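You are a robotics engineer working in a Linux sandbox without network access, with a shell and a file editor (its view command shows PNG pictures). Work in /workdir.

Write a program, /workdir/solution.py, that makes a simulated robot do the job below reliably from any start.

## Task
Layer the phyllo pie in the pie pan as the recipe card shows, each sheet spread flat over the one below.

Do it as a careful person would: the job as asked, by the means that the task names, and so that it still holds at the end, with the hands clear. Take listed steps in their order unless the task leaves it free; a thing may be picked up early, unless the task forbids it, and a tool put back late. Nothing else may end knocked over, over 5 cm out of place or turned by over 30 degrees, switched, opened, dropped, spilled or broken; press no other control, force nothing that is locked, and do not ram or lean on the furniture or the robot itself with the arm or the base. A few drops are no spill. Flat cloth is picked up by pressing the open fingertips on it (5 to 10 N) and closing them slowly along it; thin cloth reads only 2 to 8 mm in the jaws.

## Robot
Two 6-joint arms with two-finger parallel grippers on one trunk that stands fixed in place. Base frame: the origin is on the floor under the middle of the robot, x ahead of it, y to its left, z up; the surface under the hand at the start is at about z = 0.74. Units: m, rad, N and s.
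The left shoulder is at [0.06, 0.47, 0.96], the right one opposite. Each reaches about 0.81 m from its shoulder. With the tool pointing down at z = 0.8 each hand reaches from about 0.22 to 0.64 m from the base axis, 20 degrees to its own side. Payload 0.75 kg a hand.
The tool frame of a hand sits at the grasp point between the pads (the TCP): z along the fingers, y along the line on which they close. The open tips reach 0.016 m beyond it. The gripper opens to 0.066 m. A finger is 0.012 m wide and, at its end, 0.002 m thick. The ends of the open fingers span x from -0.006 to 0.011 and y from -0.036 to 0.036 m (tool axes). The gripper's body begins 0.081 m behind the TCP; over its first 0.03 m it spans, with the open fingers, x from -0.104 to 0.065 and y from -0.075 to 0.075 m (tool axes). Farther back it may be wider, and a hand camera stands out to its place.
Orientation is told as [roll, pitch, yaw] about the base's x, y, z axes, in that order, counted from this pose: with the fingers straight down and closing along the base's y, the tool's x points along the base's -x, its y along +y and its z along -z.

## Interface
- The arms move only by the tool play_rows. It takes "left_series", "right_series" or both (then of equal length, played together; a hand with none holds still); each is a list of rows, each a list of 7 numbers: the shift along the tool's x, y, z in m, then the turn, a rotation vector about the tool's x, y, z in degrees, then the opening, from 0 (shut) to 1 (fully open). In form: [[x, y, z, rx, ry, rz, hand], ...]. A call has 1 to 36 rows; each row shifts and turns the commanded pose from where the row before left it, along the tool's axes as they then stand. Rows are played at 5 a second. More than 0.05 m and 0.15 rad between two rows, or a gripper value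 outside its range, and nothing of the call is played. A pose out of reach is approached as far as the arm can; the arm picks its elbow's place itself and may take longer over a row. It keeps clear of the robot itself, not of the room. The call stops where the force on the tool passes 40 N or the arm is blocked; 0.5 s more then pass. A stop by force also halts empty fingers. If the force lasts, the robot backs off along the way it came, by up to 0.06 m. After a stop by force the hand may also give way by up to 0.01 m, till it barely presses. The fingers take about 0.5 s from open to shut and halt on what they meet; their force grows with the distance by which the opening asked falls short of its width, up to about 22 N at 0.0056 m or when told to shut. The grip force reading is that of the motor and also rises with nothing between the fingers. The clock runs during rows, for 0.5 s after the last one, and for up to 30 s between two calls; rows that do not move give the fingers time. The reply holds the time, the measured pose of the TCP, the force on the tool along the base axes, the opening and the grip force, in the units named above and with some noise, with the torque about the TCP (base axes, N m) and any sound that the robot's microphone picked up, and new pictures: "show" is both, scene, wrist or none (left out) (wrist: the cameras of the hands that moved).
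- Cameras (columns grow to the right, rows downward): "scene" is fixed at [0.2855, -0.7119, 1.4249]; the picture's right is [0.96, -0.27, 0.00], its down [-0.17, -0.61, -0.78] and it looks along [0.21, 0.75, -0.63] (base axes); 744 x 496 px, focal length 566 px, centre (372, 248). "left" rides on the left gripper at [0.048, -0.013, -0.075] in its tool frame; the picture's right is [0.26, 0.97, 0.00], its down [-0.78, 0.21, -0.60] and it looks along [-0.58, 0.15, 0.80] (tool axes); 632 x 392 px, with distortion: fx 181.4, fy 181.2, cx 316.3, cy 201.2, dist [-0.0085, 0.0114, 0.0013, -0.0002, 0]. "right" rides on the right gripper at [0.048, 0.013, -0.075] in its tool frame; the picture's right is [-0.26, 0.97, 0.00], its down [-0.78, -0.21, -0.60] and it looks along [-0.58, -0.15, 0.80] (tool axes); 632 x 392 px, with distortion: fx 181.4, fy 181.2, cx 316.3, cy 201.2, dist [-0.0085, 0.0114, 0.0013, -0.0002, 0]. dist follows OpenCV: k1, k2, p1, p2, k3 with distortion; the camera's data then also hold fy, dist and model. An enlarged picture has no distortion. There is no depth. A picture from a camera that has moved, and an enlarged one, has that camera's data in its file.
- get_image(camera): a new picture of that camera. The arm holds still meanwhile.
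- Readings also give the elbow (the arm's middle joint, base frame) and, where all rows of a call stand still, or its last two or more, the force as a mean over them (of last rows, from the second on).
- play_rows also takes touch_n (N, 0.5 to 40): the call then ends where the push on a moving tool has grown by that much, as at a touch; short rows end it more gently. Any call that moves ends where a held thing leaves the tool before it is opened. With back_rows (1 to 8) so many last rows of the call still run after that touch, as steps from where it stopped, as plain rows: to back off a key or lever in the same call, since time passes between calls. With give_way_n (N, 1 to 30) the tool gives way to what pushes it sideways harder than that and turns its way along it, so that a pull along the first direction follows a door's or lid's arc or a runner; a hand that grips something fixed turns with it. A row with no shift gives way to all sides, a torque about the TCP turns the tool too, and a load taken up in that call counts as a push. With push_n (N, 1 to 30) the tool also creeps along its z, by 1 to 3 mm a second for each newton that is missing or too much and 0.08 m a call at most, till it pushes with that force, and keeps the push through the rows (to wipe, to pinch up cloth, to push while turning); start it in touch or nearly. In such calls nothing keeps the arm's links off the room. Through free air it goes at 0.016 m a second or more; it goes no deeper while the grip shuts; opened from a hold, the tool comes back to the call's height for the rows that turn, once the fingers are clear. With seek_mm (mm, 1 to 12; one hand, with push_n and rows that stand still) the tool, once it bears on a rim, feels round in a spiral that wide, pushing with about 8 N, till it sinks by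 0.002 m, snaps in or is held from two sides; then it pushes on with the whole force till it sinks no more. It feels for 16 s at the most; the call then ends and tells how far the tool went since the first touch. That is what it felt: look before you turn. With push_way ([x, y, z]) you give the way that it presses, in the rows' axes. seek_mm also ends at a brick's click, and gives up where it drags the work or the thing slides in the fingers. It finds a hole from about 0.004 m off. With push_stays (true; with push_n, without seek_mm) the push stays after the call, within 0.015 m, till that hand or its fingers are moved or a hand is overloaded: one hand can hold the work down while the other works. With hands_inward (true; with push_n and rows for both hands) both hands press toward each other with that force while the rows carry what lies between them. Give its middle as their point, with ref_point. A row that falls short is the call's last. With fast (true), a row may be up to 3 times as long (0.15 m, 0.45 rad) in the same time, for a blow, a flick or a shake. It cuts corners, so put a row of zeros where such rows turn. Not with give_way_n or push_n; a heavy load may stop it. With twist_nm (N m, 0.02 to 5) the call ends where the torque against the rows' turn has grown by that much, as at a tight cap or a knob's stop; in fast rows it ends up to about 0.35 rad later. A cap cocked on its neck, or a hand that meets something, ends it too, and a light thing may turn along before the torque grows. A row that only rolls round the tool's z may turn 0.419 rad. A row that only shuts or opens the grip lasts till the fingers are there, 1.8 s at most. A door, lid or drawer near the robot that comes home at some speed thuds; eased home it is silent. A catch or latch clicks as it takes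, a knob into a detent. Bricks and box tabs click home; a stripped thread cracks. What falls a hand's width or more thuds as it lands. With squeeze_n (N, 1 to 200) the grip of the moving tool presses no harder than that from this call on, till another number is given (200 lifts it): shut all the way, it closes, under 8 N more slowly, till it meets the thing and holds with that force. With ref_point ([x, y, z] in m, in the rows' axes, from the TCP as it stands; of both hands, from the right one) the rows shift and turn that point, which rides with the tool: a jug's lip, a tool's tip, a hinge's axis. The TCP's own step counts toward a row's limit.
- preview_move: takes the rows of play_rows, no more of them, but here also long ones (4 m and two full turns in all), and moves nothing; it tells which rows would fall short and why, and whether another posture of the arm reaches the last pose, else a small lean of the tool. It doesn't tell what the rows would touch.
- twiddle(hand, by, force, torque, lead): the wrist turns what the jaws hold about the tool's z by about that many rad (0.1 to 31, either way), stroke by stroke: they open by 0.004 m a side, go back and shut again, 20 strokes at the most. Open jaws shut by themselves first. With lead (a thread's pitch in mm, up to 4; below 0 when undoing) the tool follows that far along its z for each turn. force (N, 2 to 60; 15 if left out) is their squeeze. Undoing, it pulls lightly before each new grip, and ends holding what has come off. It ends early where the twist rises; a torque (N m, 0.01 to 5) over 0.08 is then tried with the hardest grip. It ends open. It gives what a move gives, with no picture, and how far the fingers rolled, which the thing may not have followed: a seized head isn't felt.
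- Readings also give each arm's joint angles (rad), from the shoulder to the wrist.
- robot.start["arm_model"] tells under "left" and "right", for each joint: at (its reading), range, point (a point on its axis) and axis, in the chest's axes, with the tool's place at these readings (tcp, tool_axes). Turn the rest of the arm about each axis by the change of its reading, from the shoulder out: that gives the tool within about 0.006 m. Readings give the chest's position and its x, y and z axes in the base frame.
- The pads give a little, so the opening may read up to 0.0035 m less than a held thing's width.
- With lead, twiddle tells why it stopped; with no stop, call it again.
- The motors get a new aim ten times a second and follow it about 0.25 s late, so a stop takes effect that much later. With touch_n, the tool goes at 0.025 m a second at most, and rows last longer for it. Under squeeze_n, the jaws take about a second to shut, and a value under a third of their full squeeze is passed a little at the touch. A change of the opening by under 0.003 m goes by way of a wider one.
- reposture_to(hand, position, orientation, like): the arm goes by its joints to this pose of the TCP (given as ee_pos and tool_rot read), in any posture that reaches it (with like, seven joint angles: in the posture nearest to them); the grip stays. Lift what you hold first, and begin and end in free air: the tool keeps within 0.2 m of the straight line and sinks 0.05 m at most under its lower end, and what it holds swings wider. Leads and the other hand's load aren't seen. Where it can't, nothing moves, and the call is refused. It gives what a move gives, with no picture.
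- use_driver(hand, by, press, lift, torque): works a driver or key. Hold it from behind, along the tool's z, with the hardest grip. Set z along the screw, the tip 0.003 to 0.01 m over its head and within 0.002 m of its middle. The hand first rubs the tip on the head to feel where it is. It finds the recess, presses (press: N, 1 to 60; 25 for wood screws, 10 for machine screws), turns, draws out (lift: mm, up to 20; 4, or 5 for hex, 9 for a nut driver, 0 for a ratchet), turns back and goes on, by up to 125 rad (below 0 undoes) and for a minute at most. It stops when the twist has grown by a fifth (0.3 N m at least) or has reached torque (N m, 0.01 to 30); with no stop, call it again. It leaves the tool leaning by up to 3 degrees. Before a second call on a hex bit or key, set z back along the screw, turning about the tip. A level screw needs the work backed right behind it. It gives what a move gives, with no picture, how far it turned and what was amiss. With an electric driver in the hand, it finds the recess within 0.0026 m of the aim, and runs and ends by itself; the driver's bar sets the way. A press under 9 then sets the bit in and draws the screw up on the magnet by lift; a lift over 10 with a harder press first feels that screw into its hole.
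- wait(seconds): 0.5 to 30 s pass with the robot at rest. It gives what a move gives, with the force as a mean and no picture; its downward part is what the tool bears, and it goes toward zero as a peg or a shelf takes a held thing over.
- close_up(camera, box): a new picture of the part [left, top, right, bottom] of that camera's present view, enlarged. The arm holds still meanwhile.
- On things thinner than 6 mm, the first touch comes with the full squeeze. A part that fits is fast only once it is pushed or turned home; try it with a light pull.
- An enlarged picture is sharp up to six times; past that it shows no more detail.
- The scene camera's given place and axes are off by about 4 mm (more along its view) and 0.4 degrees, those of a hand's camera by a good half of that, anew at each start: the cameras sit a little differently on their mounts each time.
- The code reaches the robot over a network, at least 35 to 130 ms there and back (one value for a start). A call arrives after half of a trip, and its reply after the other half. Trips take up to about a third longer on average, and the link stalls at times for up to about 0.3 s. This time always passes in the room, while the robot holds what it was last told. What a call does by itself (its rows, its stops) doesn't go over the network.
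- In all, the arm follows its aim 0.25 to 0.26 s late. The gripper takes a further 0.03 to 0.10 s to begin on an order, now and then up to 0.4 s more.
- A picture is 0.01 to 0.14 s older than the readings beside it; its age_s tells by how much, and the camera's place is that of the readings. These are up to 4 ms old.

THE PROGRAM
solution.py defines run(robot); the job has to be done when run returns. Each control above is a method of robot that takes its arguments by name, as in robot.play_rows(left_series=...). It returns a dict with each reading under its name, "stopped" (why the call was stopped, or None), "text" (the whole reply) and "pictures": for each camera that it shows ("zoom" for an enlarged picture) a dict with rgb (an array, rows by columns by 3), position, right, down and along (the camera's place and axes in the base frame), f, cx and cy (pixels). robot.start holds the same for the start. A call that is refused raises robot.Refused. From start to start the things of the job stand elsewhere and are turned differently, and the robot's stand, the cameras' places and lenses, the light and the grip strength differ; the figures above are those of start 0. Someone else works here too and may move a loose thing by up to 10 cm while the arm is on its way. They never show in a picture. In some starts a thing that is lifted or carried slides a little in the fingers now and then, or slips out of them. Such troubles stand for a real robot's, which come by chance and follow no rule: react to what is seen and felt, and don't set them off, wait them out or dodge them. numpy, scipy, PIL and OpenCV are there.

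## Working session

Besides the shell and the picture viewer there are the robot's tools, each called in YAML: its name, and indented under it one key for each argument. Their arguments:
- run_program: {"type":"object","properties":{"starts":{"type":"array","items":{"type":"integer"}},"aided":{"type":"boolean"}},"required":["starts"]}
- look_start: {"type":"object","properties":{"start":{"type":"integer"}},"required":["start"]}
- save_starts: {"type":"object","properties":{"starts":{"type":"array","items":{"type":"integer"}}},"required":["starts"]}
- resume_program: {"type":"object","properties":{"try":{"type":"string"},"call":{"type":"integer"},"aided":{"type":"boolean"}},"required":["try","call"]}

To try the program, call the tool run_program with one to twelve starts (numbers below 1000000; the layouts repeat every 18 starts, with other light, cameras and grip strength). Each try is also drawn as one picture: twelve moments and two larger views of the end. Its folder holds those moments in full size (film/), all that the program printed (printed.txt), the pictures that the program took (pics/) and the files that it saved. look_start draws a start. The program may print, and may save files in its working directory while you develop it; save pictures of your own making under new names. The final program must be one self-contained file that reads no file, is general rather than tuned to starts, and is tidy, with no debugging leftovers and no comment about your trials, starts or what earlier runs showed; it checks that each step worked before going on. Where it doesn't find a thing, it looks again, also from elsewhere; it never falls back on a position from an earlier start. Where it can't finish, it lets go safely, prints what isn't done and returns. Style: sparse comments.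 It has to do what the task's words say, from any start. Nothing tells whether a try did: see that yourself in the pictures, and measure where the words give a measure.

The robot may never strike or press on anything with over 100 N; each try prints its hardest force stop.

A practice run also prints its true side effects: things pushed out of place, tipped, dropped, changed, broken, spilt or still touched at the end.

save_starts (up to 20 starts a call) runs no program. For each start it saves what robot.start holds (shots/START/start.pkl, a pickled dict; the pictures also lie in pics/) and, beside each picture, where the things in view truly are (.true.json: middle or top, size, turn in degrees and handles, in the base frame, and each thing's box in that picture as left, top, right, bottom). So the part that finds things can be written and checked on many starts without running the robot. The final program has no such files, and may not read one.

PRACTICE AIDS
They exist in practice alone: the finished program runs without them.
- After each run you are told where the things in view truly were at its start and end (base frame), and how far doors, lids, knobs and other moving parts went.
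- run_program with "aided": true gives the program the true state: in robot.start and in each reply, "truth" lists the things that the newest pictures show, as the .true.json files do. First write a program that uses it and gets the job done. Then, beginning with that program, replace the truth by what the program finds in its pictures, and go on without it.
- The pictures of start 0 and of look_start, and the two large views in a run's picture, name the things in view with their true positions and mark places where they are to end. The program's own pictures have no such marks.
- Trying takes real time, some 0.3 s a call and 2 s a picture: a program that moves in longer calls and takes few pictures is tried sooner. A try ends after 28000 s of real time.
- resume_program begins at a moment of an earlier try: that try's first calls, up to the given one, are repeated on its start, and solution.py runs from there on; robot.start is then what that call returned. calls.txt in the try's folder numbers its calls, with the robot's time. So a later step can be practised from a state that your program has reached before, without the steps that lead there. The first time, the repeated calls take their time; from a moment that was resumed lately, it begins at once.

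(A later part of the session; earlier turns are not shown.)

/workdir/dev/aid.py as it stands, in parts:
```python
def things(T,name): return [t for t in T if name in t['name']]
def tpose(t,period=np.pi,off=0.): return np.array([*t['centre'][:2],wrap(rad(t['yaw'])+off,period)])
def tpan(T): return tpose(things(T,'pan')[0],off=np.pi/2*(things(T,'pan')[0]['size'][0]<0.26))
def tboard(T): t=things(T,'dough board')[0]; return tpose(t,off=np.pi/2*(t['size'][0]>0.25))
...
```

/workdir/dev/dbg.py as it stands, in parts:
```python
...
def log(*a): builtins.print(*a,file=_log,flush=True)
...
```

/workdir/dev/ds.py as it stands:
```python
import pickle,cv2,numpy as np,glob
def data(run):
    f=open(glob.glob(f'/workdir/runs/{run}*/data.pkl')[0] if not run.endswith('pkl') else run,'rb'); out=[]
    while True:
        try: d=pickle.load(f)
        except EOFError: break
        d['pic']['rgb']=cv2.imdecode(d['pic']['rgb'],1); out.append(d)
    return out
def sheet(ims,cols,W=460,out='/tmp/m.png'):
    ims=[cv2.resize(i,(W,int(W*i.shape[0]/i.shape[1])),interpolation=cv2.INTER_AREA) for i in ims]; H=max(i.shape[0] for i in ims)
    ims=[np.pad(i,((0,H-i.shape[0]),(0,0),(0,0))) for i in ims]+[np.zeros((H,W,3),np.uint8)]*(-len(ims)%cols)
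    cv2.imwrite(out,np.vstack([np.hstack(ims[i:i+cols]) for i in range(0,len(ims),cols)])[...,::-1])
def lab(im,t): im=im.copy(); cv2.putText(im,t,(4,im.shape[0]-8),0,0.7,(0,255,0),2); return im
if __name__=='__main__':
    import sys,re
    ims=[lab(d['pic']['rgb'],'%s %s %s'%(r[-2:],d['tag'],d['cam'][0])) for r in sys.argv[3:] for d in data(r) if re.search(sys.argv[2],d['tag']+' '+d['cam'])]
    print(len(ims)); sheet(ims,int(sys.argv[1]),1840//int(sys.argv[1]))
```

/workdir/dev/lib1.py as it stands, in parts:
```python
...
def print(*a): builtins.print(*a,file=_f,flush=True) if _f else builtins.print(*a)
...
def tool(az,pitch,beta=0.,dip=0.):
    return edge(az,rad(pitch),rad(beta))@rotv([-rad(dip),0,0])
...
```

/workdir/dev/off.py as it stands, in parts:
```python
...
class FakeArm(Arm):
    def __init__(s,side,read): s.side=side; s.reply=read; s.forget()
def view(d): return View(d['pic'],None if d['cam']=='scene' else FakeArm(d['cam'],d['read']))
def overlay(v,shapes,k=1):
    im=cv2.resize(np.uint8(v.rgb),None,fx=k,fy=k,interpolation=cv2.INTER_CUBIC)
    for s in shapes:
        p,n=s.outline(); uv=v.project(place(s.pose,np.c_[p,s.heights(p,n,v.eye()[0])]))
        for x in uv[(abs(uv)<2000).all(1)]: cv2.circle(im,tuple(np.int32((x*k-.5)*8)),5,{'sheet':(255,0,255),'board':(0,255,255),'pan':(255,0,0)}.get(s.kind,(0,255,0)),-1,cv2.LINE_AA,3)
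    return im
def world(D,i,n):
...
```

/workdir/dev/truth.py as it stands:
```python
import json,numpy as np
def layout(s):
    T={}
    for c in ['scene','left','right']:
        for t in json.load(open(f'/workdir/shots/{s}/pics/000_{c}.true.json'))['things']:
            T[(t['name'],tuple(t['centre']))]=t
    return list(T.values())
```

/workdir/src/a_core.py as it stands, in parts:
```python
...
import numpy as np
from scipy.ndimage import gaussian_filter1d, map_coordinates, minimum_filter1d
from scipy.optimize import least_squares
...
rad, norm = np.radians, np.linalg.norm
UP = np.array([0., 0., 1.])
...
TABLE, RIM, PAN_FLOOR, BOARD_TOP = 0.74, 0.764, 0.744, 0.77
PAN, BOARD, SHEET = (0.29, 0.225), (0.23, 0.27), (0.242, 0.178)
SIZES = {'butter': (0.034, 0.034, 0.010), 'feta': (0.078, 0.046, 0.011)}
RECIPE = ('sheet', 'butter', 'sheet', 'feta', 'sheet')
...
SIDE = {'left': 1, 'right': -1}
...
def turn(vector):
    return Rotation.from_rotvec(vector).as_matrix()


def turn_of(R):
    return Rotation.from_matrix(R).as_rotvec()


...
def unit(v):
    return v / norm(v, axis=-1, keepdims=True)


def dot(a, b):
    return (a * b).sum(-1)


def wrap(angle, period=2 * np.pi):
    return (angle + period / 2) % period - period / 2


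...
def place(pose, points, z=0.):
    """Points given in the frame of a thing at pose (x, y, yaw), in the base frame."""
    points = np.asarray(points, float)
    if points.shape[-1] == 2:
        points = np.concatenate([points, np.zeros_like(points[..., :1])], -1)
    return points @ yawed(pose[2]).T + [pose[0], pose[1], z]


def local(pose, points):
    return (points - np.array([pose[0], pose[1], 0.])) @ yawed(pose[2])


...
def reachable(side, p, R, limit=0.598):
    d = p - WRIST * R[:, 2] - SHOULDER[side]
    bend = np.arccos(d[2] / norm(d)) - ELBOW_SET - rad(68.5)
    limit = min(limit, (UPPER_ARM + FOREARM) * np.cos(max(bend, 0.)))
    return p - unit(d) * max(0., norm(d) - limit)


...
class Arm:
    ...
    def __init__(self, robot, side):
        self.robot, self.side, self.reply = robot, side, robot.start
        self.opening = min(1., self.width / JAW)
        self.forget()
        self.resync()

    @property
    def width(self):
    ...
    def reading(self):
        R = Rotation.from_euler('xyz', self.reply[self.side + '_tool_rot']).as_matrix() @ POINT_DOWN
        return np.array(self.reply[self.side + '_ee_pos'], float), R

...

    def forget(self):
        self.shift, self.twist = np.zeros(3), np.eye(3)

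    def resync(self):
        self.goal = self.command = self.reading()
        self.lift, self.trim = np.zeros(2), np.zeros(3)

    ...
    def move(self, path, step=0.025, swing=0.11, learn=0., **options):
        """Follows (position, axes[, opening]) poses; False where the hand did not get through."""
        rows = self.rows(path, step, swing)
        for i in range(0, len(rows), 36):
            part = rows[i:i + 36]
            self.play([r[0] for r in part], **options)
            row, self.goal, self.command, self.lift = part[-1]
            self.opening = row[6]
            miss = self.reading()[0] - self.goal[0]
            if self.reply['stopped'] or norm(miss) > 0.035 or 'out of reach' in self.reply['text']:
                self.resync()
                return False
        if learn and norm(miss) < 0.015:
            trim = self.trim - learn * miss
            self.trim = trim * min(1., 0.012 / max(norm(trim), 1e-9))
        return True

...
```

View /tmp/m.png

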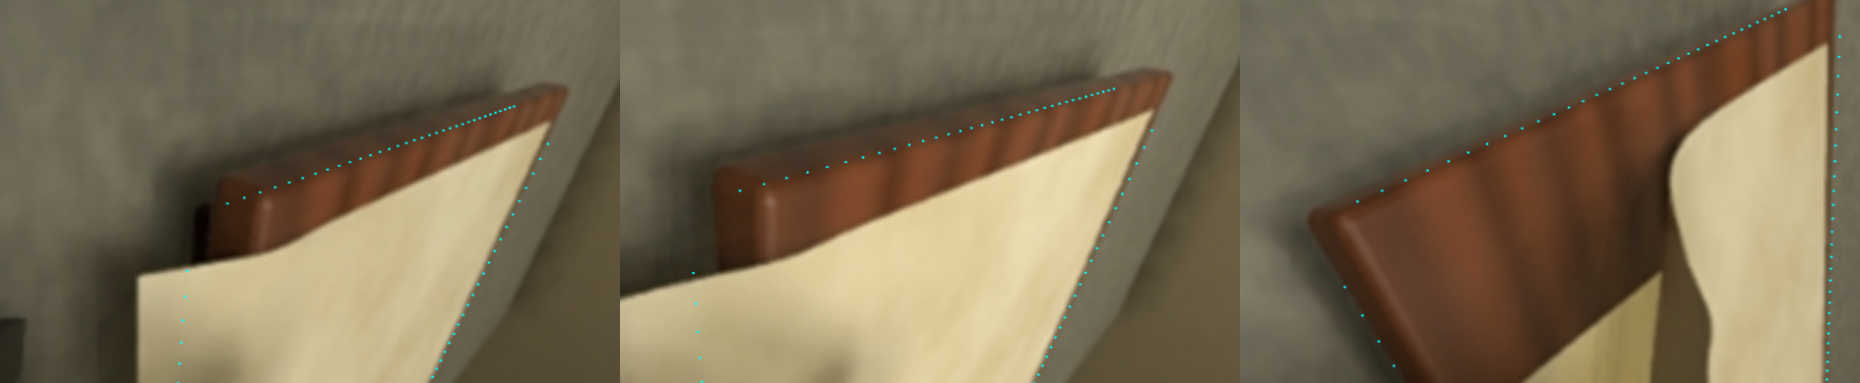

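```bash
cd /workdir; cat > src/b_see.py <<'E'


# ---------------------------------------------------------------- seeing

# The fingers' silhouettes in the left camera, in focal lengths from the picture's centre.
SHUT_FINGERS = [[(-1.2, 1.2), (-.68, .35), (-.6, 0), (-.47, -.16), (-.3, -.13), (.03, -.23), (.52, .05), (.8, .08),
                 (.93, .38), (1.2, 1.2)]]
OPEN_FINGERS = [[(-1.8, -.38), (-1.1, -.27), (-.31, -.3), (-.3, -.22), (-.95, 1.2), (-1.8, 1.2)],
                [(.29, -.04), (.33, -.14), (1., .2), (1.4, .25), (1.8, .5), (1.8, 1.2), (.5, 1.2)]]


def sample(image, uv):
    uv = np.float32(uv - 0.5)
    flat = uv.reshape(-1, uv.shape[-2], 2)
    return cv2.remap(image, flat, None, cv2.INTER_LINEAR).reshape(uv.shape[:-1] + image.shape[2:])


def ramp(value, low, high):
    return np.clip((value - low) / (high - low), 0, 1)


def hues(rgb):
    """Brightness, redness and yellowness of colours given relative to the table's."""
    r, g, b = np.moveaxis(rgb + 0.04, -1, 0)
    return g - 0.04, np.log(r / g), np.log(g / b)


def likeness(kind, rgb):
    light, red, yellow = hues(rgb)
    if kind == 'sheet':
        return ramp(light, 1.1, 1.3) * ramp(yellow, 0.03, 0.08) * ramp(yellow, 0.45, 0.35)
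    if kind == 'board':
        return ramp(red, 0.12, 0.24) * ramp(yellow, 0.6, 0.45)
    if kind == 'mat':
        return ramp(red + yellow, -0.2, -0.45)
    if kind == 'butter':
        return ramp(yellow, 0.35, 0.55) * ramp(red, 0.35, 0.25) * ramp(light, 0.3, 0.5)
    return ramp(light, 1.1, 1.45) * ramp(yellow, 0.13, 0.07)


class View:
    """A picture, with a correction (turn about the TCP, then shift) of its camera's given place."""

    def __init__(self, picture, arm):
        self.picture, self.arm = picture, arm
        self.rgb = cv2.GaussianBlur(np.asarray(picture['rgb'], np.float32), (0, 0), 0.6)
        self.position = np.array(picture['position'], float)
        self.axes = np.array([picture[k] for k in ('right', 'down', 'along')], float)
        self.focal = np.array([picture['f'], picture.get('fy', picture['f'])])
        self.centre = np.array([picture['cx'], picture['cy']])
        self.pivot, self.tool = arm.reading()
        self.guess = np.r_[self.tool @ turn_of(arm.twist), 0, 0, 0]
        self.fix, self.doubt = self.guess + np.r_[0, 0, 0, arm.shift], np.repeat([0.04, 0.004], 3)
        free = np.ones(self.rgb.shape[:2], np.uint8)
        for finger in (SHUT_FINGERS if arm.width < 0.01 else OPEN_FINGERS):
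            cv2.fillPoly(free, [np.int32(np.array(finger) * (SIDE[arm.side], 1) * self.focal + self.centre)], 0)
        self.free = cv2.erode(free, np.ones((7, 7)), borderValue=0).astype(np.float32)
        if arm.white is None:
            rgb, seen = self.look_at(place((0.48, 0, 0), square(0.45, 0.01)[27:63], TABLE), 1.)
            arm.white = np.median(rgb[seen], 0)

    def eye(self, fix=None):
        fix = self.fix if fix is None else fix
        T = turn(fix[:3])
        return self.pivot + fix[3:] + T @ (self.position - self.pivot), self.axes @ T.T

    def project(self, points, fix=None):
        position, axes = self.eye(fix)
        d = (points - position) @ axes.T
        xy = d[..., :2] / np.maximum(d[..., 2:], 0.3 * norm(d, axis=-1, keepdims=True))
        k1, k2, p1, p2, k3 = self.picture.get('dist', (0,) * 5)
        x, y, r = xy[..., 0], xy[..., 1], dot(xy, xy)
        s = 1 + r * (k1 + r * (k2 + r * k3))
        bent = np.stack([x * s + 2 * p1 * x * y + p2 * (r + 2 * x * x),
                         y * s + p1 * (r + 2 * y * y) + 2 * p2 * x * y], -1)
        return bent * self.focal + self.centre

    def colours(self, uv, white=None):
        return sample(self.rgb, uv) / (self.arm.white if white is None else white), sample(self.free, uv) > 0.99

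    def look_at(self, points, white=None):
        """Colours at these points and whether they are in sight."""
        return self.colours(self.project(points), white)

    def correct_arm(self):
        self.arm.twist, self.arm.shift = turn(self.tool.T @ self.fix[:3]), self.fix[3:].copy()


class Shape:
    """A flat rectangular thing at pose (x, y, yaw), lying on another shape or on the table."""

    def __init__(self, kind, pose, on=None):
        self.kind, self.on, self.pose = kind, on, np.array(pose, float)
        self.size, self.thickness = np.array(SIZES[kind][:2]), SIZES[kind][2]
        self.trust(0.05, 0.3)

    def trust(self, distance, angle):
        self.guess, self.doubt = self.pose.copy(), np.array([distance, distance, angle])
        return self

    def outline(self, spacing=0.005):
        points, normals = [], []
        margin = {'pan': 0.025, 'board': 0.012, 'mat': 0.012}.get(self.kind, 0.004)
        for axis in (0, 1):
            half = self.size[1 - axis] / 2 - margin
            along = np.linspace(-half, half, max(int(2 * half / spacing), 10))
            for normal in (np.eye(2)[axis], -np.eye(2)[axis]):
                points.append(normal * self.size / 2 + np.outer(along, np.eye(2)[1 - axis]))
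                normals.append(np.tile(normal, (len(along), 1)))
        return np.vstack(points), np.vstack(normals)

    def underside(self, P):
        """Heights of the thing's underside at these points."""
        flat = np.zeros(P.shape[:-1])
        if self.on is None:
            return flat + (BOARD_TOP - self.thickness if self.kind == 'board' else TABLE)
        if self.on.kind == 'pan':
            return flat + PAN_FLOOR + 0.002
        top, beyond = self.on.underside(P) + self.on.thickness, self.on.beyond
        if self.kind == 'sheet':
            return np.maximum(top - 13 * beyond(P).max(-1).clip(0) ** 2, TABLE)
        middle = beyond(place(self.pose, (0, 0)))
        corners = beyond(place(self.pose, self.size / 2 * [(1, 1), (1, -1), (-1, 1), (-1, -1)]))
        if middle.max() < 0:
            return top
        if corners.min(0).max() > -0.002:
            return flat + TABLE
        edge = middle.argmax()
        return top - self.on.thickness * beyond(P)[..., edge] / corners[:, edge].max()

    def beyond(self, P):
        return abs(local(self.pose, P)[..., :2]) - self.size / 2

    def rim(self, eye):
        """Points of the outline as seen from eye, in the thing's own frame, and their outward normals."""
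        points, normals = self.outline()
        P = place(self.pose, points)
        side_shows = dot(place((0, 0, self.pose[2]), normals), eye - P) > 0
        return np.c_[points, self.underside(P) + self.thickness * ~(side_shows & (self.kind in SOLID_COLOURED))], normals


SOLID_COLOURED = ('board', 'mat', 'butter')


def edge_strength(kind, rgb):
    """How much each place along outward colour profiles looks like that thing's edge."""
    light, red, yellow = hues(rgb)
    light = light / (light.mean(-1, keepdims=True) + 0.1)
    if kind == 'pan':
        return -6 * gaussian_filter1d(light, 2., order=2)
    tint = {'board': red, 'mat': -(red + yellow) / 2, 'butter': yellow / 2}.get(kind, light)
    return -5 * gaussian_filter1d(tint, 2., order=1)


def match(view, shape, covers, reach):
    """Finds the shape's edges within reach pixels of where they are expected."""
    eye = view.eye()[0]
    points, normals = shape.rim(eye)
    P, normals = place(shape.pose, points), place((0, 0, shape.pose[2]), normals)
    uv = view.project(P)
    along = view.project(P + 1e-3 * np.cross(UP, normals)) - uv
    across = unit(along[:, ::-1] * (1, -1) + 1e-9)
    across *= np.sign(dot(across, view.project(P + 1e-3 * normals) - uv))[:, None]
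    offsets = np.arange(-reach - 2, reach + 2.1, 0.5)
    rgb, seen = view.colours(uv[:, None] + offsets[:, None] * across[:, None])
    seen = minimum_filter1d(seen, 7)
    shown = seen[:, len(offsets) // 2] & (norm(along, axis=1) > 0.1)
    for cover in covers:
        through = P + (eye - P) * ((cover.underside(P) - P[:, 2]) / (eye[2] - P[:, 2]))[:, None]
        shown &= cover.beyond(through).max(-1) > 0.003
        if shape.kind == cover.kind:
            shown |= seen[:, len(offsets) // 2] & False
    strength = edge_strength(shape.kind, rgb) * seen
    best = 4 + (strength * np.exp(-0.5 * (offsets / (1.5 * reach)) ** 2))[:, 4:-4].argmax(1)
    low, peak, high = (strength[np.arange(len(best)), best + i] for i in (-1, 0, 1))
    found = shown & (peak > 0.05) & (peak >= np.maximum(low, high))
    offset = offsets[best] + 0.25 * (high - low) / np.maximum(2 * peak - low - high, 1e-6)
    return points[found], across[found], (dot(uv, across) + offset)[found], shown.sum()


def fit(views, shapes, reaches):
    """Adjusts cameras and shapes until the outlines lie on the pictures' edges; notes each shape's support."""
    parts = views + shapes
    guess, doubt = (np.concatenate([getattr(part, k) for part in parts]) for k in ('guess', 'doubt'))
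    x = (np.concatenate([v.fix for v in views] + [s.pose for s in shapes]) - guess) / doubt

    def unpack(x):
        fixes, poses = np.split(guess + x * doubt, [6 * len(views)])
        return fixes.reshape(-1, 6), poses.reshape(-1, 3)

    def misses(x):
        fixes, poses = unpack(x)
        return [dot(views[i].project(place(poses[j], points), fixes[i]), across) - target
                for i, j, points, across, target, _ in matches]

    for reach in reaches:
        matches = [(i, j, *match(view, shape, [s for s in shapes if s is not shape and s.on is not None
                                               and s.on in (shape, shape.on)], reach))
                   for i, view in enumerate(views) for j, shape in enumerate(shapes)]
        for scale in np.maximum(0.7, reach * np.array([0.5, 0.25, 0.12])):
            weight = 0.3 / np.sqrt(1 + (np.concatenate(misses(x)) / scale) ** 2)
            x = least_squares(lambda y: np.r_[weight * np.concatenate(misses(y)), y], x, max_nfev=2).x
        for view, fix in zip(views, unpack(x)[0]):
            view.fix = fix
        for shape, pose in zip(shapes, unpack(x)[1]):
            shape.pose = pose
    hits, shown = np.zeros((2, len(views), len(shapes)))
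    for (i, j, *_, count), miss in zip(matches, misses(x)):
        hits[i, j], shown[i, j] = (abs(miss) < 1.5).sum(), count
    for part, support in zip(parts, np.r_[hits.sum(1) / (shown.sum(1) + 5), hits.sum(0) / (shown.sum(0) + 5)]):
        part.support = support


def square(half, cell):
    steps = np.arange(-half, half, cell) + cell / 2
    return np.stack(np.meshgrid(steps, steps, indexing='ij'), -1)


def mean_over(image, size, cell):
    return cv2.blur(np.float32(image), tuple(int(s / cell / 2) * 2 + 1 for s in size[::-1]),
                    borderType=cv2.BORDER_REPLICATE)


def block_score(mask, seen, size, cell, ring):
    """How well a rectangle of this size is filled by the mask and its surroundings are not."""
    size, mask = np.array(size[:2]), np.where(seen, mask, 0.4)
    share = size.prod() / (size + 2 * ring).prod()
    inside = mean_over(mask, size, cell)
    return inside - 0.7 * (mean_over(mask, size + 2 * ring, cell) - share * inside) / (1 - share)


def pan_score(rgb, seen, cell):
    light, total = np.log(hues(rgb)[0] + 0.05), 0
    for axis in (0, 1):
        sides = [np.roll(light, s * k, axis) for s in (1, -1) for k in (2, 3)]
        ridge = light - np.maximum(np.minimum(*sides[:2]), np.minimum(*sides[2:]))
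        ridge = ramp(ridge, 0.02, 0.12) * (abs(hues(rgb)[2]) < 0.1)
        ridge = np.where(minimum_filter1d(seen, 7, axis), maximum_filter1d(ridge, 3, axis), 0.35)
        line = mean_over(ridge, np.roll((cell, PAN[1 - axis] - 0.05), axis), cell)
        total = total + sum(np.sqrt(np.roll(line, s * round(PAN[axis] / 2 / cell), axis).clip(0)) for s in (1, -1))
    return (total / 4) ** 2


def search(view, kind, z, centre, half, cell, yaws, count=1):
    """The best (score, pose) for a thing of this kind around centre."""
    found, size = [], SIZES[kind]
    for yaw in rad(yaws):
        P = place((*centre[:2], yaw), square(half, cell), z)
        rgb, seen = view.look_at(P)
        if kind == 'pan':
            score = pan_score(rgb, seen, cell)
        elif kind == 'board':
            wood = likeness(kind, rgb) * seen
            score = block_score(np.maximum(wood, likeness('sheet', rgb)), seen, size, cell, 0.03)
            score *= ramp(mean_over(wood, size[:2], cell), -0.02, 0.03)
        else:
            score = block_score(likeness(kind, rgb), seen, size, cell, size[1] / 6)
        score[(P[..., 0] < 0.22) | (P[..., 0] > 0.76)] = 0
        peaks = np.argwhere((score == maximum_filter(score, 9)) & (score > 0.15))
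        found += [(float(score[i, j]), np.r_[P[i, j, :2], yaw]) for i, j in peaks]
    best = []
    for score, pose in sorted(found, key=lambda f: -f[0]):
        if len(best) < count and all(norm(pose[:2] - other[:2]) > 0.9 * size[1] for _, other in best):
            best.append((score, pose))
    return best
E
python - <<'E'
s=open('/workdir/src/a_core.py').read()
s=s.replace("from scipy.ndimage import gaussian_filter1d, map_coordinates, minimum_filter1d","from scipy.ndimage import gaussian_filter1d, maximum_filter, maximum_filter1d, minimum_filter1d")
s=s.replace("SIZES = {'butter': (0.034, 0.034, 0.010), 'feta': (0.078, 0.046, 0.011)}","SIZES = {'pan': (*PAN, RIM - TABLE), 'board': (*BOARD, 0.015), 'sheet': (*SHEET, 0.001), 'mat': (0.2, 0.2, 0.008),\n         'butter': (0.034, 0.034, 0.010), 'feta': (0.078, 0.046, 0.011)}")
s=s.replace("        self.forget()\n        self.resync()\n\n    @property","        self.shift, self.twist, self.white = np.zeros(3), np.eye(3), None\n        self.resync()\n\n    @property")
s=s.replace("    def forget(self):\n        self.shift, self.twist = np.zeros(3), np.eye(3)\n\n","")
s=s.replace("        self.forget()\n        p = reachable(self.side, p, R)","        self.shift, R = np.zeros(3), R @ self.twist.T\n        p = reachable(self.side, p, R)")
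open('/workdir/src/a_core.py','w').write(s)
s=open('/workdir/dev/off.py').read()
s=s.replace("def __init__(s,side,read): s.side=side; s.reply=read; s.forget()","def __init__(s,side,read): s.side=side; s.reply=read; s.shift,s.twist,s.white=np.zeros(3),np.eye(3),None")
s=s.replace("def view(d): return View(d['pic'],None if d['cam']=='scene' else FakeArm(d['cam'],d['read']))","def view(d,arms): a=arms.setdefault(d['cam'],FakeArm(d['cam'],d['read'])); a.reply=d['read']; return View(d['pic'],a)")
s=s.replace("p,n=s.outline(); uv=v.project(place(s.pose,np.c_[p,s.heights(p,n,v.eye()[0])]))","uv=v.project(place(s.pose,s.rim(v.eye()[0])[0]))")
s=s[:s.index('FIXED=')]+"def perr(a,b,per=np.pi): return '%d,%d,%.1f'%(round((a[0]-b[0])*1e3),round((a[1]-b[1])*1e3),np.degrees(wrap(a[2]-b[2],per)))\n"
open('/workdir/dev/off.py','w').write(s)
E
cat > /tmp/v.py <<'E'
exec(open('/workdir/dev/off.py').read())
for r in (28,31,23,18):
    D=data('020_start%d'%r); arms={}
    for i,d in enumerate(D):
        if not re.match('(survey0|laid0)$',d['tag']) or d['cam']=='scene': continue
        T=world(D,i,r); v=view(d,arms); t=time.time(); o='%d %s %s'%(r,d['tag'],d['cam'][0])
        for kind,z,c,h,cell,yaws,tp in (('board',0.77,(.46,-.25),.4,.006,range(-40,41,5),tboard(T)),('pan',RIM,(.46,.05),.36,.0025,np.arange(-20,21,2),tpan(T)),('mat',.748,(.46,.32),.36,.006,range(0,90,6),tpose(things(T,'filling')[0]))):
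            f=search(v,kind,z,c,h,cell,yaws,2); o+=' | %s %.2f (%.2f) %s'%(kind,f[0][0],f[1][0] if len(f)>1 else 0,perr(f[0][1],tp,np.pi/2)) if f else ' | none'
        print(o,'%.1fs'%(time.time()-t))
E
python /tmp/v.py
```

```text
28 survey0 l | board 0.78 (0.00) -22,-3,4.0 | pan 0.58 (0.42) -62,-5,1.0 | mat 0.86 (0.22) -26,-14,0.0 0.4s
28 survey0 r | board 0.85 (0.00) -11,4,-1.0 | pan 0.47 (0.41) -294,17,1.0 | mat 0.67 (0.21) -8,-14,0.0 0.4s
28 laid0 l | board 0.78 (0.42) -22,-3,4.0 | pan 0.62 (0.42) -62,-5,1.0 | mat 0.86 (0.22) -26,-14,0.0 0.4s
28 laid0 r | board 0.85 (0.49) -6,2,-1.0 | pan 0.48 (0.47) 1,-4,1.0 | mat 0.67 (0.21) -8,-14,0.0 0.4s
31 survey0 l | board 0.71 (0.00) -7,-27,-6.0 | pan 0.60 (0.38) -20,-19,0.0 | mat 0.60 (0.22) 1,-21,1.0 0.4s
31 survey0 r | board 0.73 (0.00) 0,-10,4.0 | pan 0.40 (0.36) -7,-4,2.0 | mat 0.30 (0.21) 1,-15,1.0 0.4s
23 survey0 l | board 0.60 (0.00) 0,34,-2.0 | pan 0.33 (0.31) -252,182,-12.0 | mat 0.89 (0.21) 35,5,-5.0 0.4s
23 survey0 r | board 0.79 (0.00) 0,4,-2.0 | pan 0.52 (0.38) -16,8,0.0 | mat 0.91 (0.21) 12,8,1.0 0.4s
23 laid0 l | board 0.60 (0.49) -1,35,-2.0 | pan 0.39 (0.39) 30,8,-6.0 | mat 0.89 (0.21) 35,5,-5.0 0.4s
23 laid0 r | board 0.79 (0.44) 5,5,-2.0 | pan 0.52 (0.37) -16,8,0.0 | mat 0.90 (0.21) 12,8,1.0 0.4s
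18 survey0 l | board 0.70 (0.00) 28,-8,9.0 | pan 0.32 (0.31) -16,-12,1.0 | mat 0.94 (0.21) -13,-7,5.0 0.4s
18 survey0 r | board 0.85 (0.00) -8,-9,-1.0 | pan 0.55 (0.41) -21,-16,-5.0 | mat 0.90 (0.21) 21,-22,-1.0 0.4s
18 laid0 l | board 0.72 (0.00) 46,-16,4.0 | pan 0.32 (0.30) -189,-261,5.0 | mat 0.94 (0.21) -13,-7,5.0 0.4s
18 laid0 r | board 0.83 (0.00) -8,-9,-1.0 | pan 0.54 (0.40) -21,-16,-5.0 | mat 0.91 (0.21) 21,-22,-1.0 0.4s
```

```bash
cd /workdir && ls && ls src dev runs && cat src/a_core.py
```

```text
dev
pics
runs
shots
solution.py
src
start0
tab.py
dev:
aid.py
dbg.py
ds.py
e1.py
e10.py
e11.py
e12.py
e13.py
e14.py
e15.py
e16.py
e2.py
e3.py
e4.py
e5.py
e6.py
e7.py
e8.py
e9.py
lg.sh
lib0.py
lib1.py
lib2.py
lib3.py
m1.py
mont.py
off.py
ortho.py
ov.py
t1.py
t10.py
t11.py
t2.py
t3.py
t4.py
t5.py
t6.py
t7.py
t8.py
t9.py
truth.py

runs:
002_start9
003_start0
004_start0
005_start0
006_start0
006_start13
007_start0
007_start8
007_start9
008_start0
008_start3
008_start9
009_start11
009_start2
009_start3
009_start8
010_start11
010_start2
010_start5
010_start8
011_start0
011_start17
011_start2
011_start5
012_start8
013_start8
014_start10
014_start13
014_start14
014_start9
015_start0
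015_start2
015_start8
015_start9
016_start0
016_start2
016_start9
017_start0
017_start2
017_start8
017_start9
018_start0
018_start2
018_start8
018_start9
019_start10
019_start13
019_start14
019_start5
020_start18
020_start23
020_start28
020_start31

src:
a_core.py
b_see.py
c_plan.py
"""Layers the phyllo pie: each sheet is taken by a corner and drawn into the pan."""
from collections import namedtuple

import cv2
import numpy as np
from scipy.ndimage import gaussian_filter1d, maximum_filter, maximum_filter1d, minimum_filter1d
from scipy.optimize import least_squares
from scipy.spatial.transform import Rotation

rad, norm = np.radians, np.linalg.norm
UP = np.array([0., 0., 1.])
POINT_DOWN = np.diag([-1., 1., -1.])

TABLE, RIM, PAN_FLOOR, BOARD_TOP = 0.74, 0.764, 0.744, 0.77
PAN, BOARD, SHEET = (0.29, 0.225), (0.23, 0.27), (0.242, 0.178)
SIZES = {'pan': (*PAN, RIM - TABLE), 'board': (*BOARD, 0.015), 'sheet': (*SHEET, 0.001), 'mat': (0.2, 0.2, 0.008),
         'butter': (0.034, 0.034, 0.010), 'feta': (0.078, 0.046, 0.011)}
RECIPE = ('sheet', 'butter', 'sheet', 'feta', 'sheet')

SHOULDER = {'left': np.array([0.06, 0.47, 0.96]), 'right': np.array([0.06, -0.47, 0.96])}
SIDE = {'left': 1, 'right': -1}
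UPPER_ARM, FOREARM, WRIST, ELBOW_SET = 0.3059, 0.300, 0.1997, 0.197
JAW, TIP = 0.066, 0.016
STAND_FRONT, STAND_TOP = 0.172, 0.83


# ---------------------------------------------------------------- geometry

def turn(vector):
    return Rotation.from_rotvec(vector).as_matrix()


def turn_of(R):
    return Rotation.from_matrix(R).as_rotvec()


def yawed(angle):
    return turn(angle * UP)


def unit(v):
    return v / norm(v, axis=-1, keepdims=True)


def dot(a, b):
    return (a * b).sum(-1)


def wrap(angle, period=2 * np.pi):
    return (angle + period / 2) % period - period / 2


def pointing(azimuth, pitch=0.):
    azimuth, pitch = np.broadcast_arrays(azimuth, pitch)
    return np.stack([np.cos(pitch) * np.cos(azimuth), np.cos(pitch) * np.sin(azimuth), -np.sin(pitch)], -1)


def frame(z, y):
    """Tool axes with this z, closing as nearly as possible along y."""
    y = unit(y - z * dot(y, z)[..., None])
    return np.stack([np.cross(y, z), y, z], -1)


def facing(azimuth, pitch):
    """Tool axes with the fingertips level with each other."""
    return frame(pointing(azimuth, pitch), pointing(np.asarray(azimuth) + np.pi / 2))


def place(pose, points, z=0.):
    """Points given in the frame of a thing at pose (x, y, yaw), in the base frame."""
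    points = np.asarray(points, float)
    if points.shape[-1] == 2:
        points = np.concatenate([points, np.zeros_like(points[..., :1])], -1)
    return points @ yawed(pose[2]).T + [pose[0], pose[1], z]


def local(pose, points):
    return (points - np.array([pose[0], pose[1], 0.])) @ yawed(pose[2])


def within(pose, size, points, margin=0.):
    q = np.abs(local(pose, points))
    return (q[..., 0] < size[0] / 2 + margin) & (q[..., 1] < size[1] / 2 + margin)


def joints(side, p, R):
    """Joint angles (shoulder to wrist) and the wrist's distance from the shoulder."""
    d = p - WRIST * R[..., 2] - SHOULDER[side]
    far = norm(d, axis=-1)
    r = np.clip(far, 0.05, UPPER_ARM + FOREARM - 1e-4)
    azimuth, polar = np.arctan2(d[..., 1], d[..., 0]), np.arccos(d[..., 2] / far)
    upper = polar - np.arccos((UPPER_ARM ** 2 + r * r - FOREARM ** 2) / (2 * UPPER_ARM * r))
    fore = polar + np.arccos((FOREARM ** 2 + r * r - UPPER_ARM ** 2) / (2 * FOREARM * r))
    M = np.swapaxes(facing(azimuth, fore - np.pi / 2), -1, -2) @ R
    s, q2 = -SIDE[side], upper - ELBOW_SET
    return np.stack([s * azimuth, q2, fore - q2, s * np.arctan2(M[..., 1, 2], M[..., 0, 2]),
                     np.arccos(np.clip(M[..., 2, 2], -1, 1)), s * np.arctan2(M[..., 2, 1], -M[..., 2, 0])], -1), far


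def strain(side, p, R):
    """How far a pose lies beyond the arm's comfortable range; zero inside it."""
    q, far = joints(side, p, R)
    q = np.degrees(q)
    over = [(far - 0.592) / 0.005, (0.2 - far) / 0.01, (q[..., 1] - 66) / 3, (12 - q[..., 4]) / 4,
            (q[..., 4] - 119) / 3, (abs(q[..., 3]) - 150) / 8, (abs(q[..., 5]) - 160) / 5]
    return np.clip(over, 0, None).sum(0)


def reachable(side, p, R, limit=0.598):
    d = p - WRIST * R[:, 2] - SHOULDER[side]
    bend = np.arccos(d[2] / norm(d)) - ELBOW_SET - rad(68.5)
    limit = min(limit, (UPPER_ARM + FOREARM) * np.cos(max(bend, 0.)))
    return p - unit(d) * max(0., norm(d) - limit)


def shell(*spans):
    axes = [np.linspace(a, b, int((b - a) / 0.018) + 2) for a, b in spans]
    grid = np.stack(np.meshgrid(*axes), -1).reshape(-1, 3)
    return grid[((grid == grid.min(0)) | (grid == grid.max(0))).any(1)]


PALM = np.vstack([shell((-.02, .02), (-.075, .075), (-.1, -.071)), shell((.03, .064), (-.024, .024), (-.094, -.071)),
                  shell((-.116, -.03), (-.025, .025), (-.138, -.093)), shell((-.03, .03), (-.03, .03), (-.22, -.1))])


def hand_points(width):
    fingers = [(a * min(.006 + .33 * t, .027), b * (width / 2 + c * min(.002 + .42 * t, .026)), TIP - t)
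               for t in np.linspace(0, .085, 11) for a in (-1, 1) for b in (-1, 1) for c in (0, 1)]
    return np.vstack([PALM, fingers])


# ---------------------------------------------------------------- arms

class Arm:
    """Moves one hand through poses, making up for the sag and friction of its joints."""

    def __init__(self, robot, side):
        self.robot, self.side, self.reply = robot, side, robot.start
        self.opening = min(1., self.width / JAW)
        self.shift, self.twist, self.white = np.zeros(3), np.eye(3), None
        self.resync()

    @property
    def width(self):
        return self.reply[self.side + '_width']

    def reading(self):
        R = Rotation.from_euler('xyz', self.reply[self.side + '_tool_rot']).as_matrix() @ POINT_DOWN
        return np.array(self.reply[self.side + '_ee_pos'], float), R

    def pose(self):
        p, R = self.reading()
        return p + self.shift, R @ self.twist

    def resync(self):
        self.goal = self.command = self.reading()
        self.lift, self.trim = np.zeros(2), np.zeros(3)

    def aim(self, p, R, before, lift):
        q = joints(self.side, p, R)[0]
        shoulder, azimuth = SHOULDER[self.side], -SIDE[self.side] * q[0]
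        out, axis = pointing(azimuth), pointing(azimuth - np.pi / 2)
        elbow = shoulder + UPPER_ARM * pointing(azimuth, q[1] + ELBOW_SET - np.pi / 2)
        weight = p - 0.1 * R[:, 2]
        sag = rad([3.5 * (weight - shoulder) @ out, 3.8 * (weight - elbow) @ out]).clip(1e-3)
        lift = np.clip(lift - 8 * (q - before)[1:3] / sag, 0, 1)
        for centre, angle in ((elbow, lift[1] * sag[1]), (shoulder, lift[0] * sag[0])):
            T = turn(angle * axis)
            p, R = centre + T @ (p - centre), T @ R
        return reachable(self.side, p + self.trim, R, 0.601), R, q, lift

    def rows(self, path, step, swing):
        (p, R), (pc, Rc), opening, lift = self.goal, self.command, self.opening, self.lift
        q, out = joints(self.side, p, R)[0], []
        for p1, R1, *rest in path:
            R1 = R1 @ self.twist.T
            p1 = reachable(self.side, p1 - self.shift, R1)
            opening1, change = rest[0] if rest else opening, turn_of(R.T @ R1)
            count = int(np.ceil(max(norm(p1 - p) / step, norm(change) / swing, abs(opening1 - opening) / 0.2, 1)))
            for t in np.arange(1, count + 1) / count:
                Rg = R @ turn(change * t)
                pg = reachable(self.side, p + (p1 - p) * t, Rg)
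                grip = float(np.clip(opening + (opening1 - opening) * t, 0, 1))
                pn, Rn, q, lift = self.aim(pg, Rg, q, lift)
                d, r = pn - pc, turn_of(Rc.T @ Rn)
                parts = int(np.ceil(max(norm(d) / 0.048, norm(r) / 0.145, 1e-9)))
                for _ in range(parts):
                    row = [float(x) for x in (*(Rc.T @ d / parts), *np.degrees(r / parts), grip)]
                    pc, Rc = pc + d / parts, Rc @ turn(r / parts)
                    out.append((row, (pg, Rg), (pc, Rc), lift))
            p, R, opening = p1, R1, opening1
        return out

    def play(self, rows, **options):
        self.reply = self.robot.play_rows(**{self.side + '_series': rows}, **options)

    def move(self, path, step=0.025, swing=0.11, learn=0., **options):
        """Follows (position, axes[, opening]) poses; False where the hand did not get through."""
        rows = self.rows(path, step, swing)
        for i in range(0, len(rows), 36):
            part = rows[i:i + 36]
            self.play([r[0] for r in part], **options)
            row, self.goal, self.command, self.lift = part[-1]
            self.opening = row[6]
            miss = self.reading()[0] - self.goal[0]
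            if self.reply['stopped'] or norm(miss) > 0.035 or 'out of reach' in self.reply['text']:
                self.resync()
                return False
        if learn and norm(miss) < 0.015:
            trim = self.trim - learn * miss
            self.trim = trim * min(1., 0.012 / max(norm(trim), 1e-9))
        return True

    def grip(self, opening, rows=3, **options):
        self.opening = float(opening)
        self.play([[0.] * 6 + [self.opening]] * rows, **options)

    def jump(self, p, R):
        """Goes through free air by the joints."""
        self.shift, R = np.zeros(3), R @ self.twist.T
        p = reachable(self.side, p, R)
        like = np.insert(joints(self.side, p, R)[0], 2, 0.)
        orientation = Rotation.from_matrix(R @ POINT_DOWN).as_euler('xyz')
        self.reply = self.robot.reposture_to(hand=self.side, position=p.tolist(), orientation=orientation.tolist(),
                                             like=like.tolist())
        self.resync()
        if self.reply['stopped']:
            return False
        self.goal = self.command = (p, R)
        return True
```

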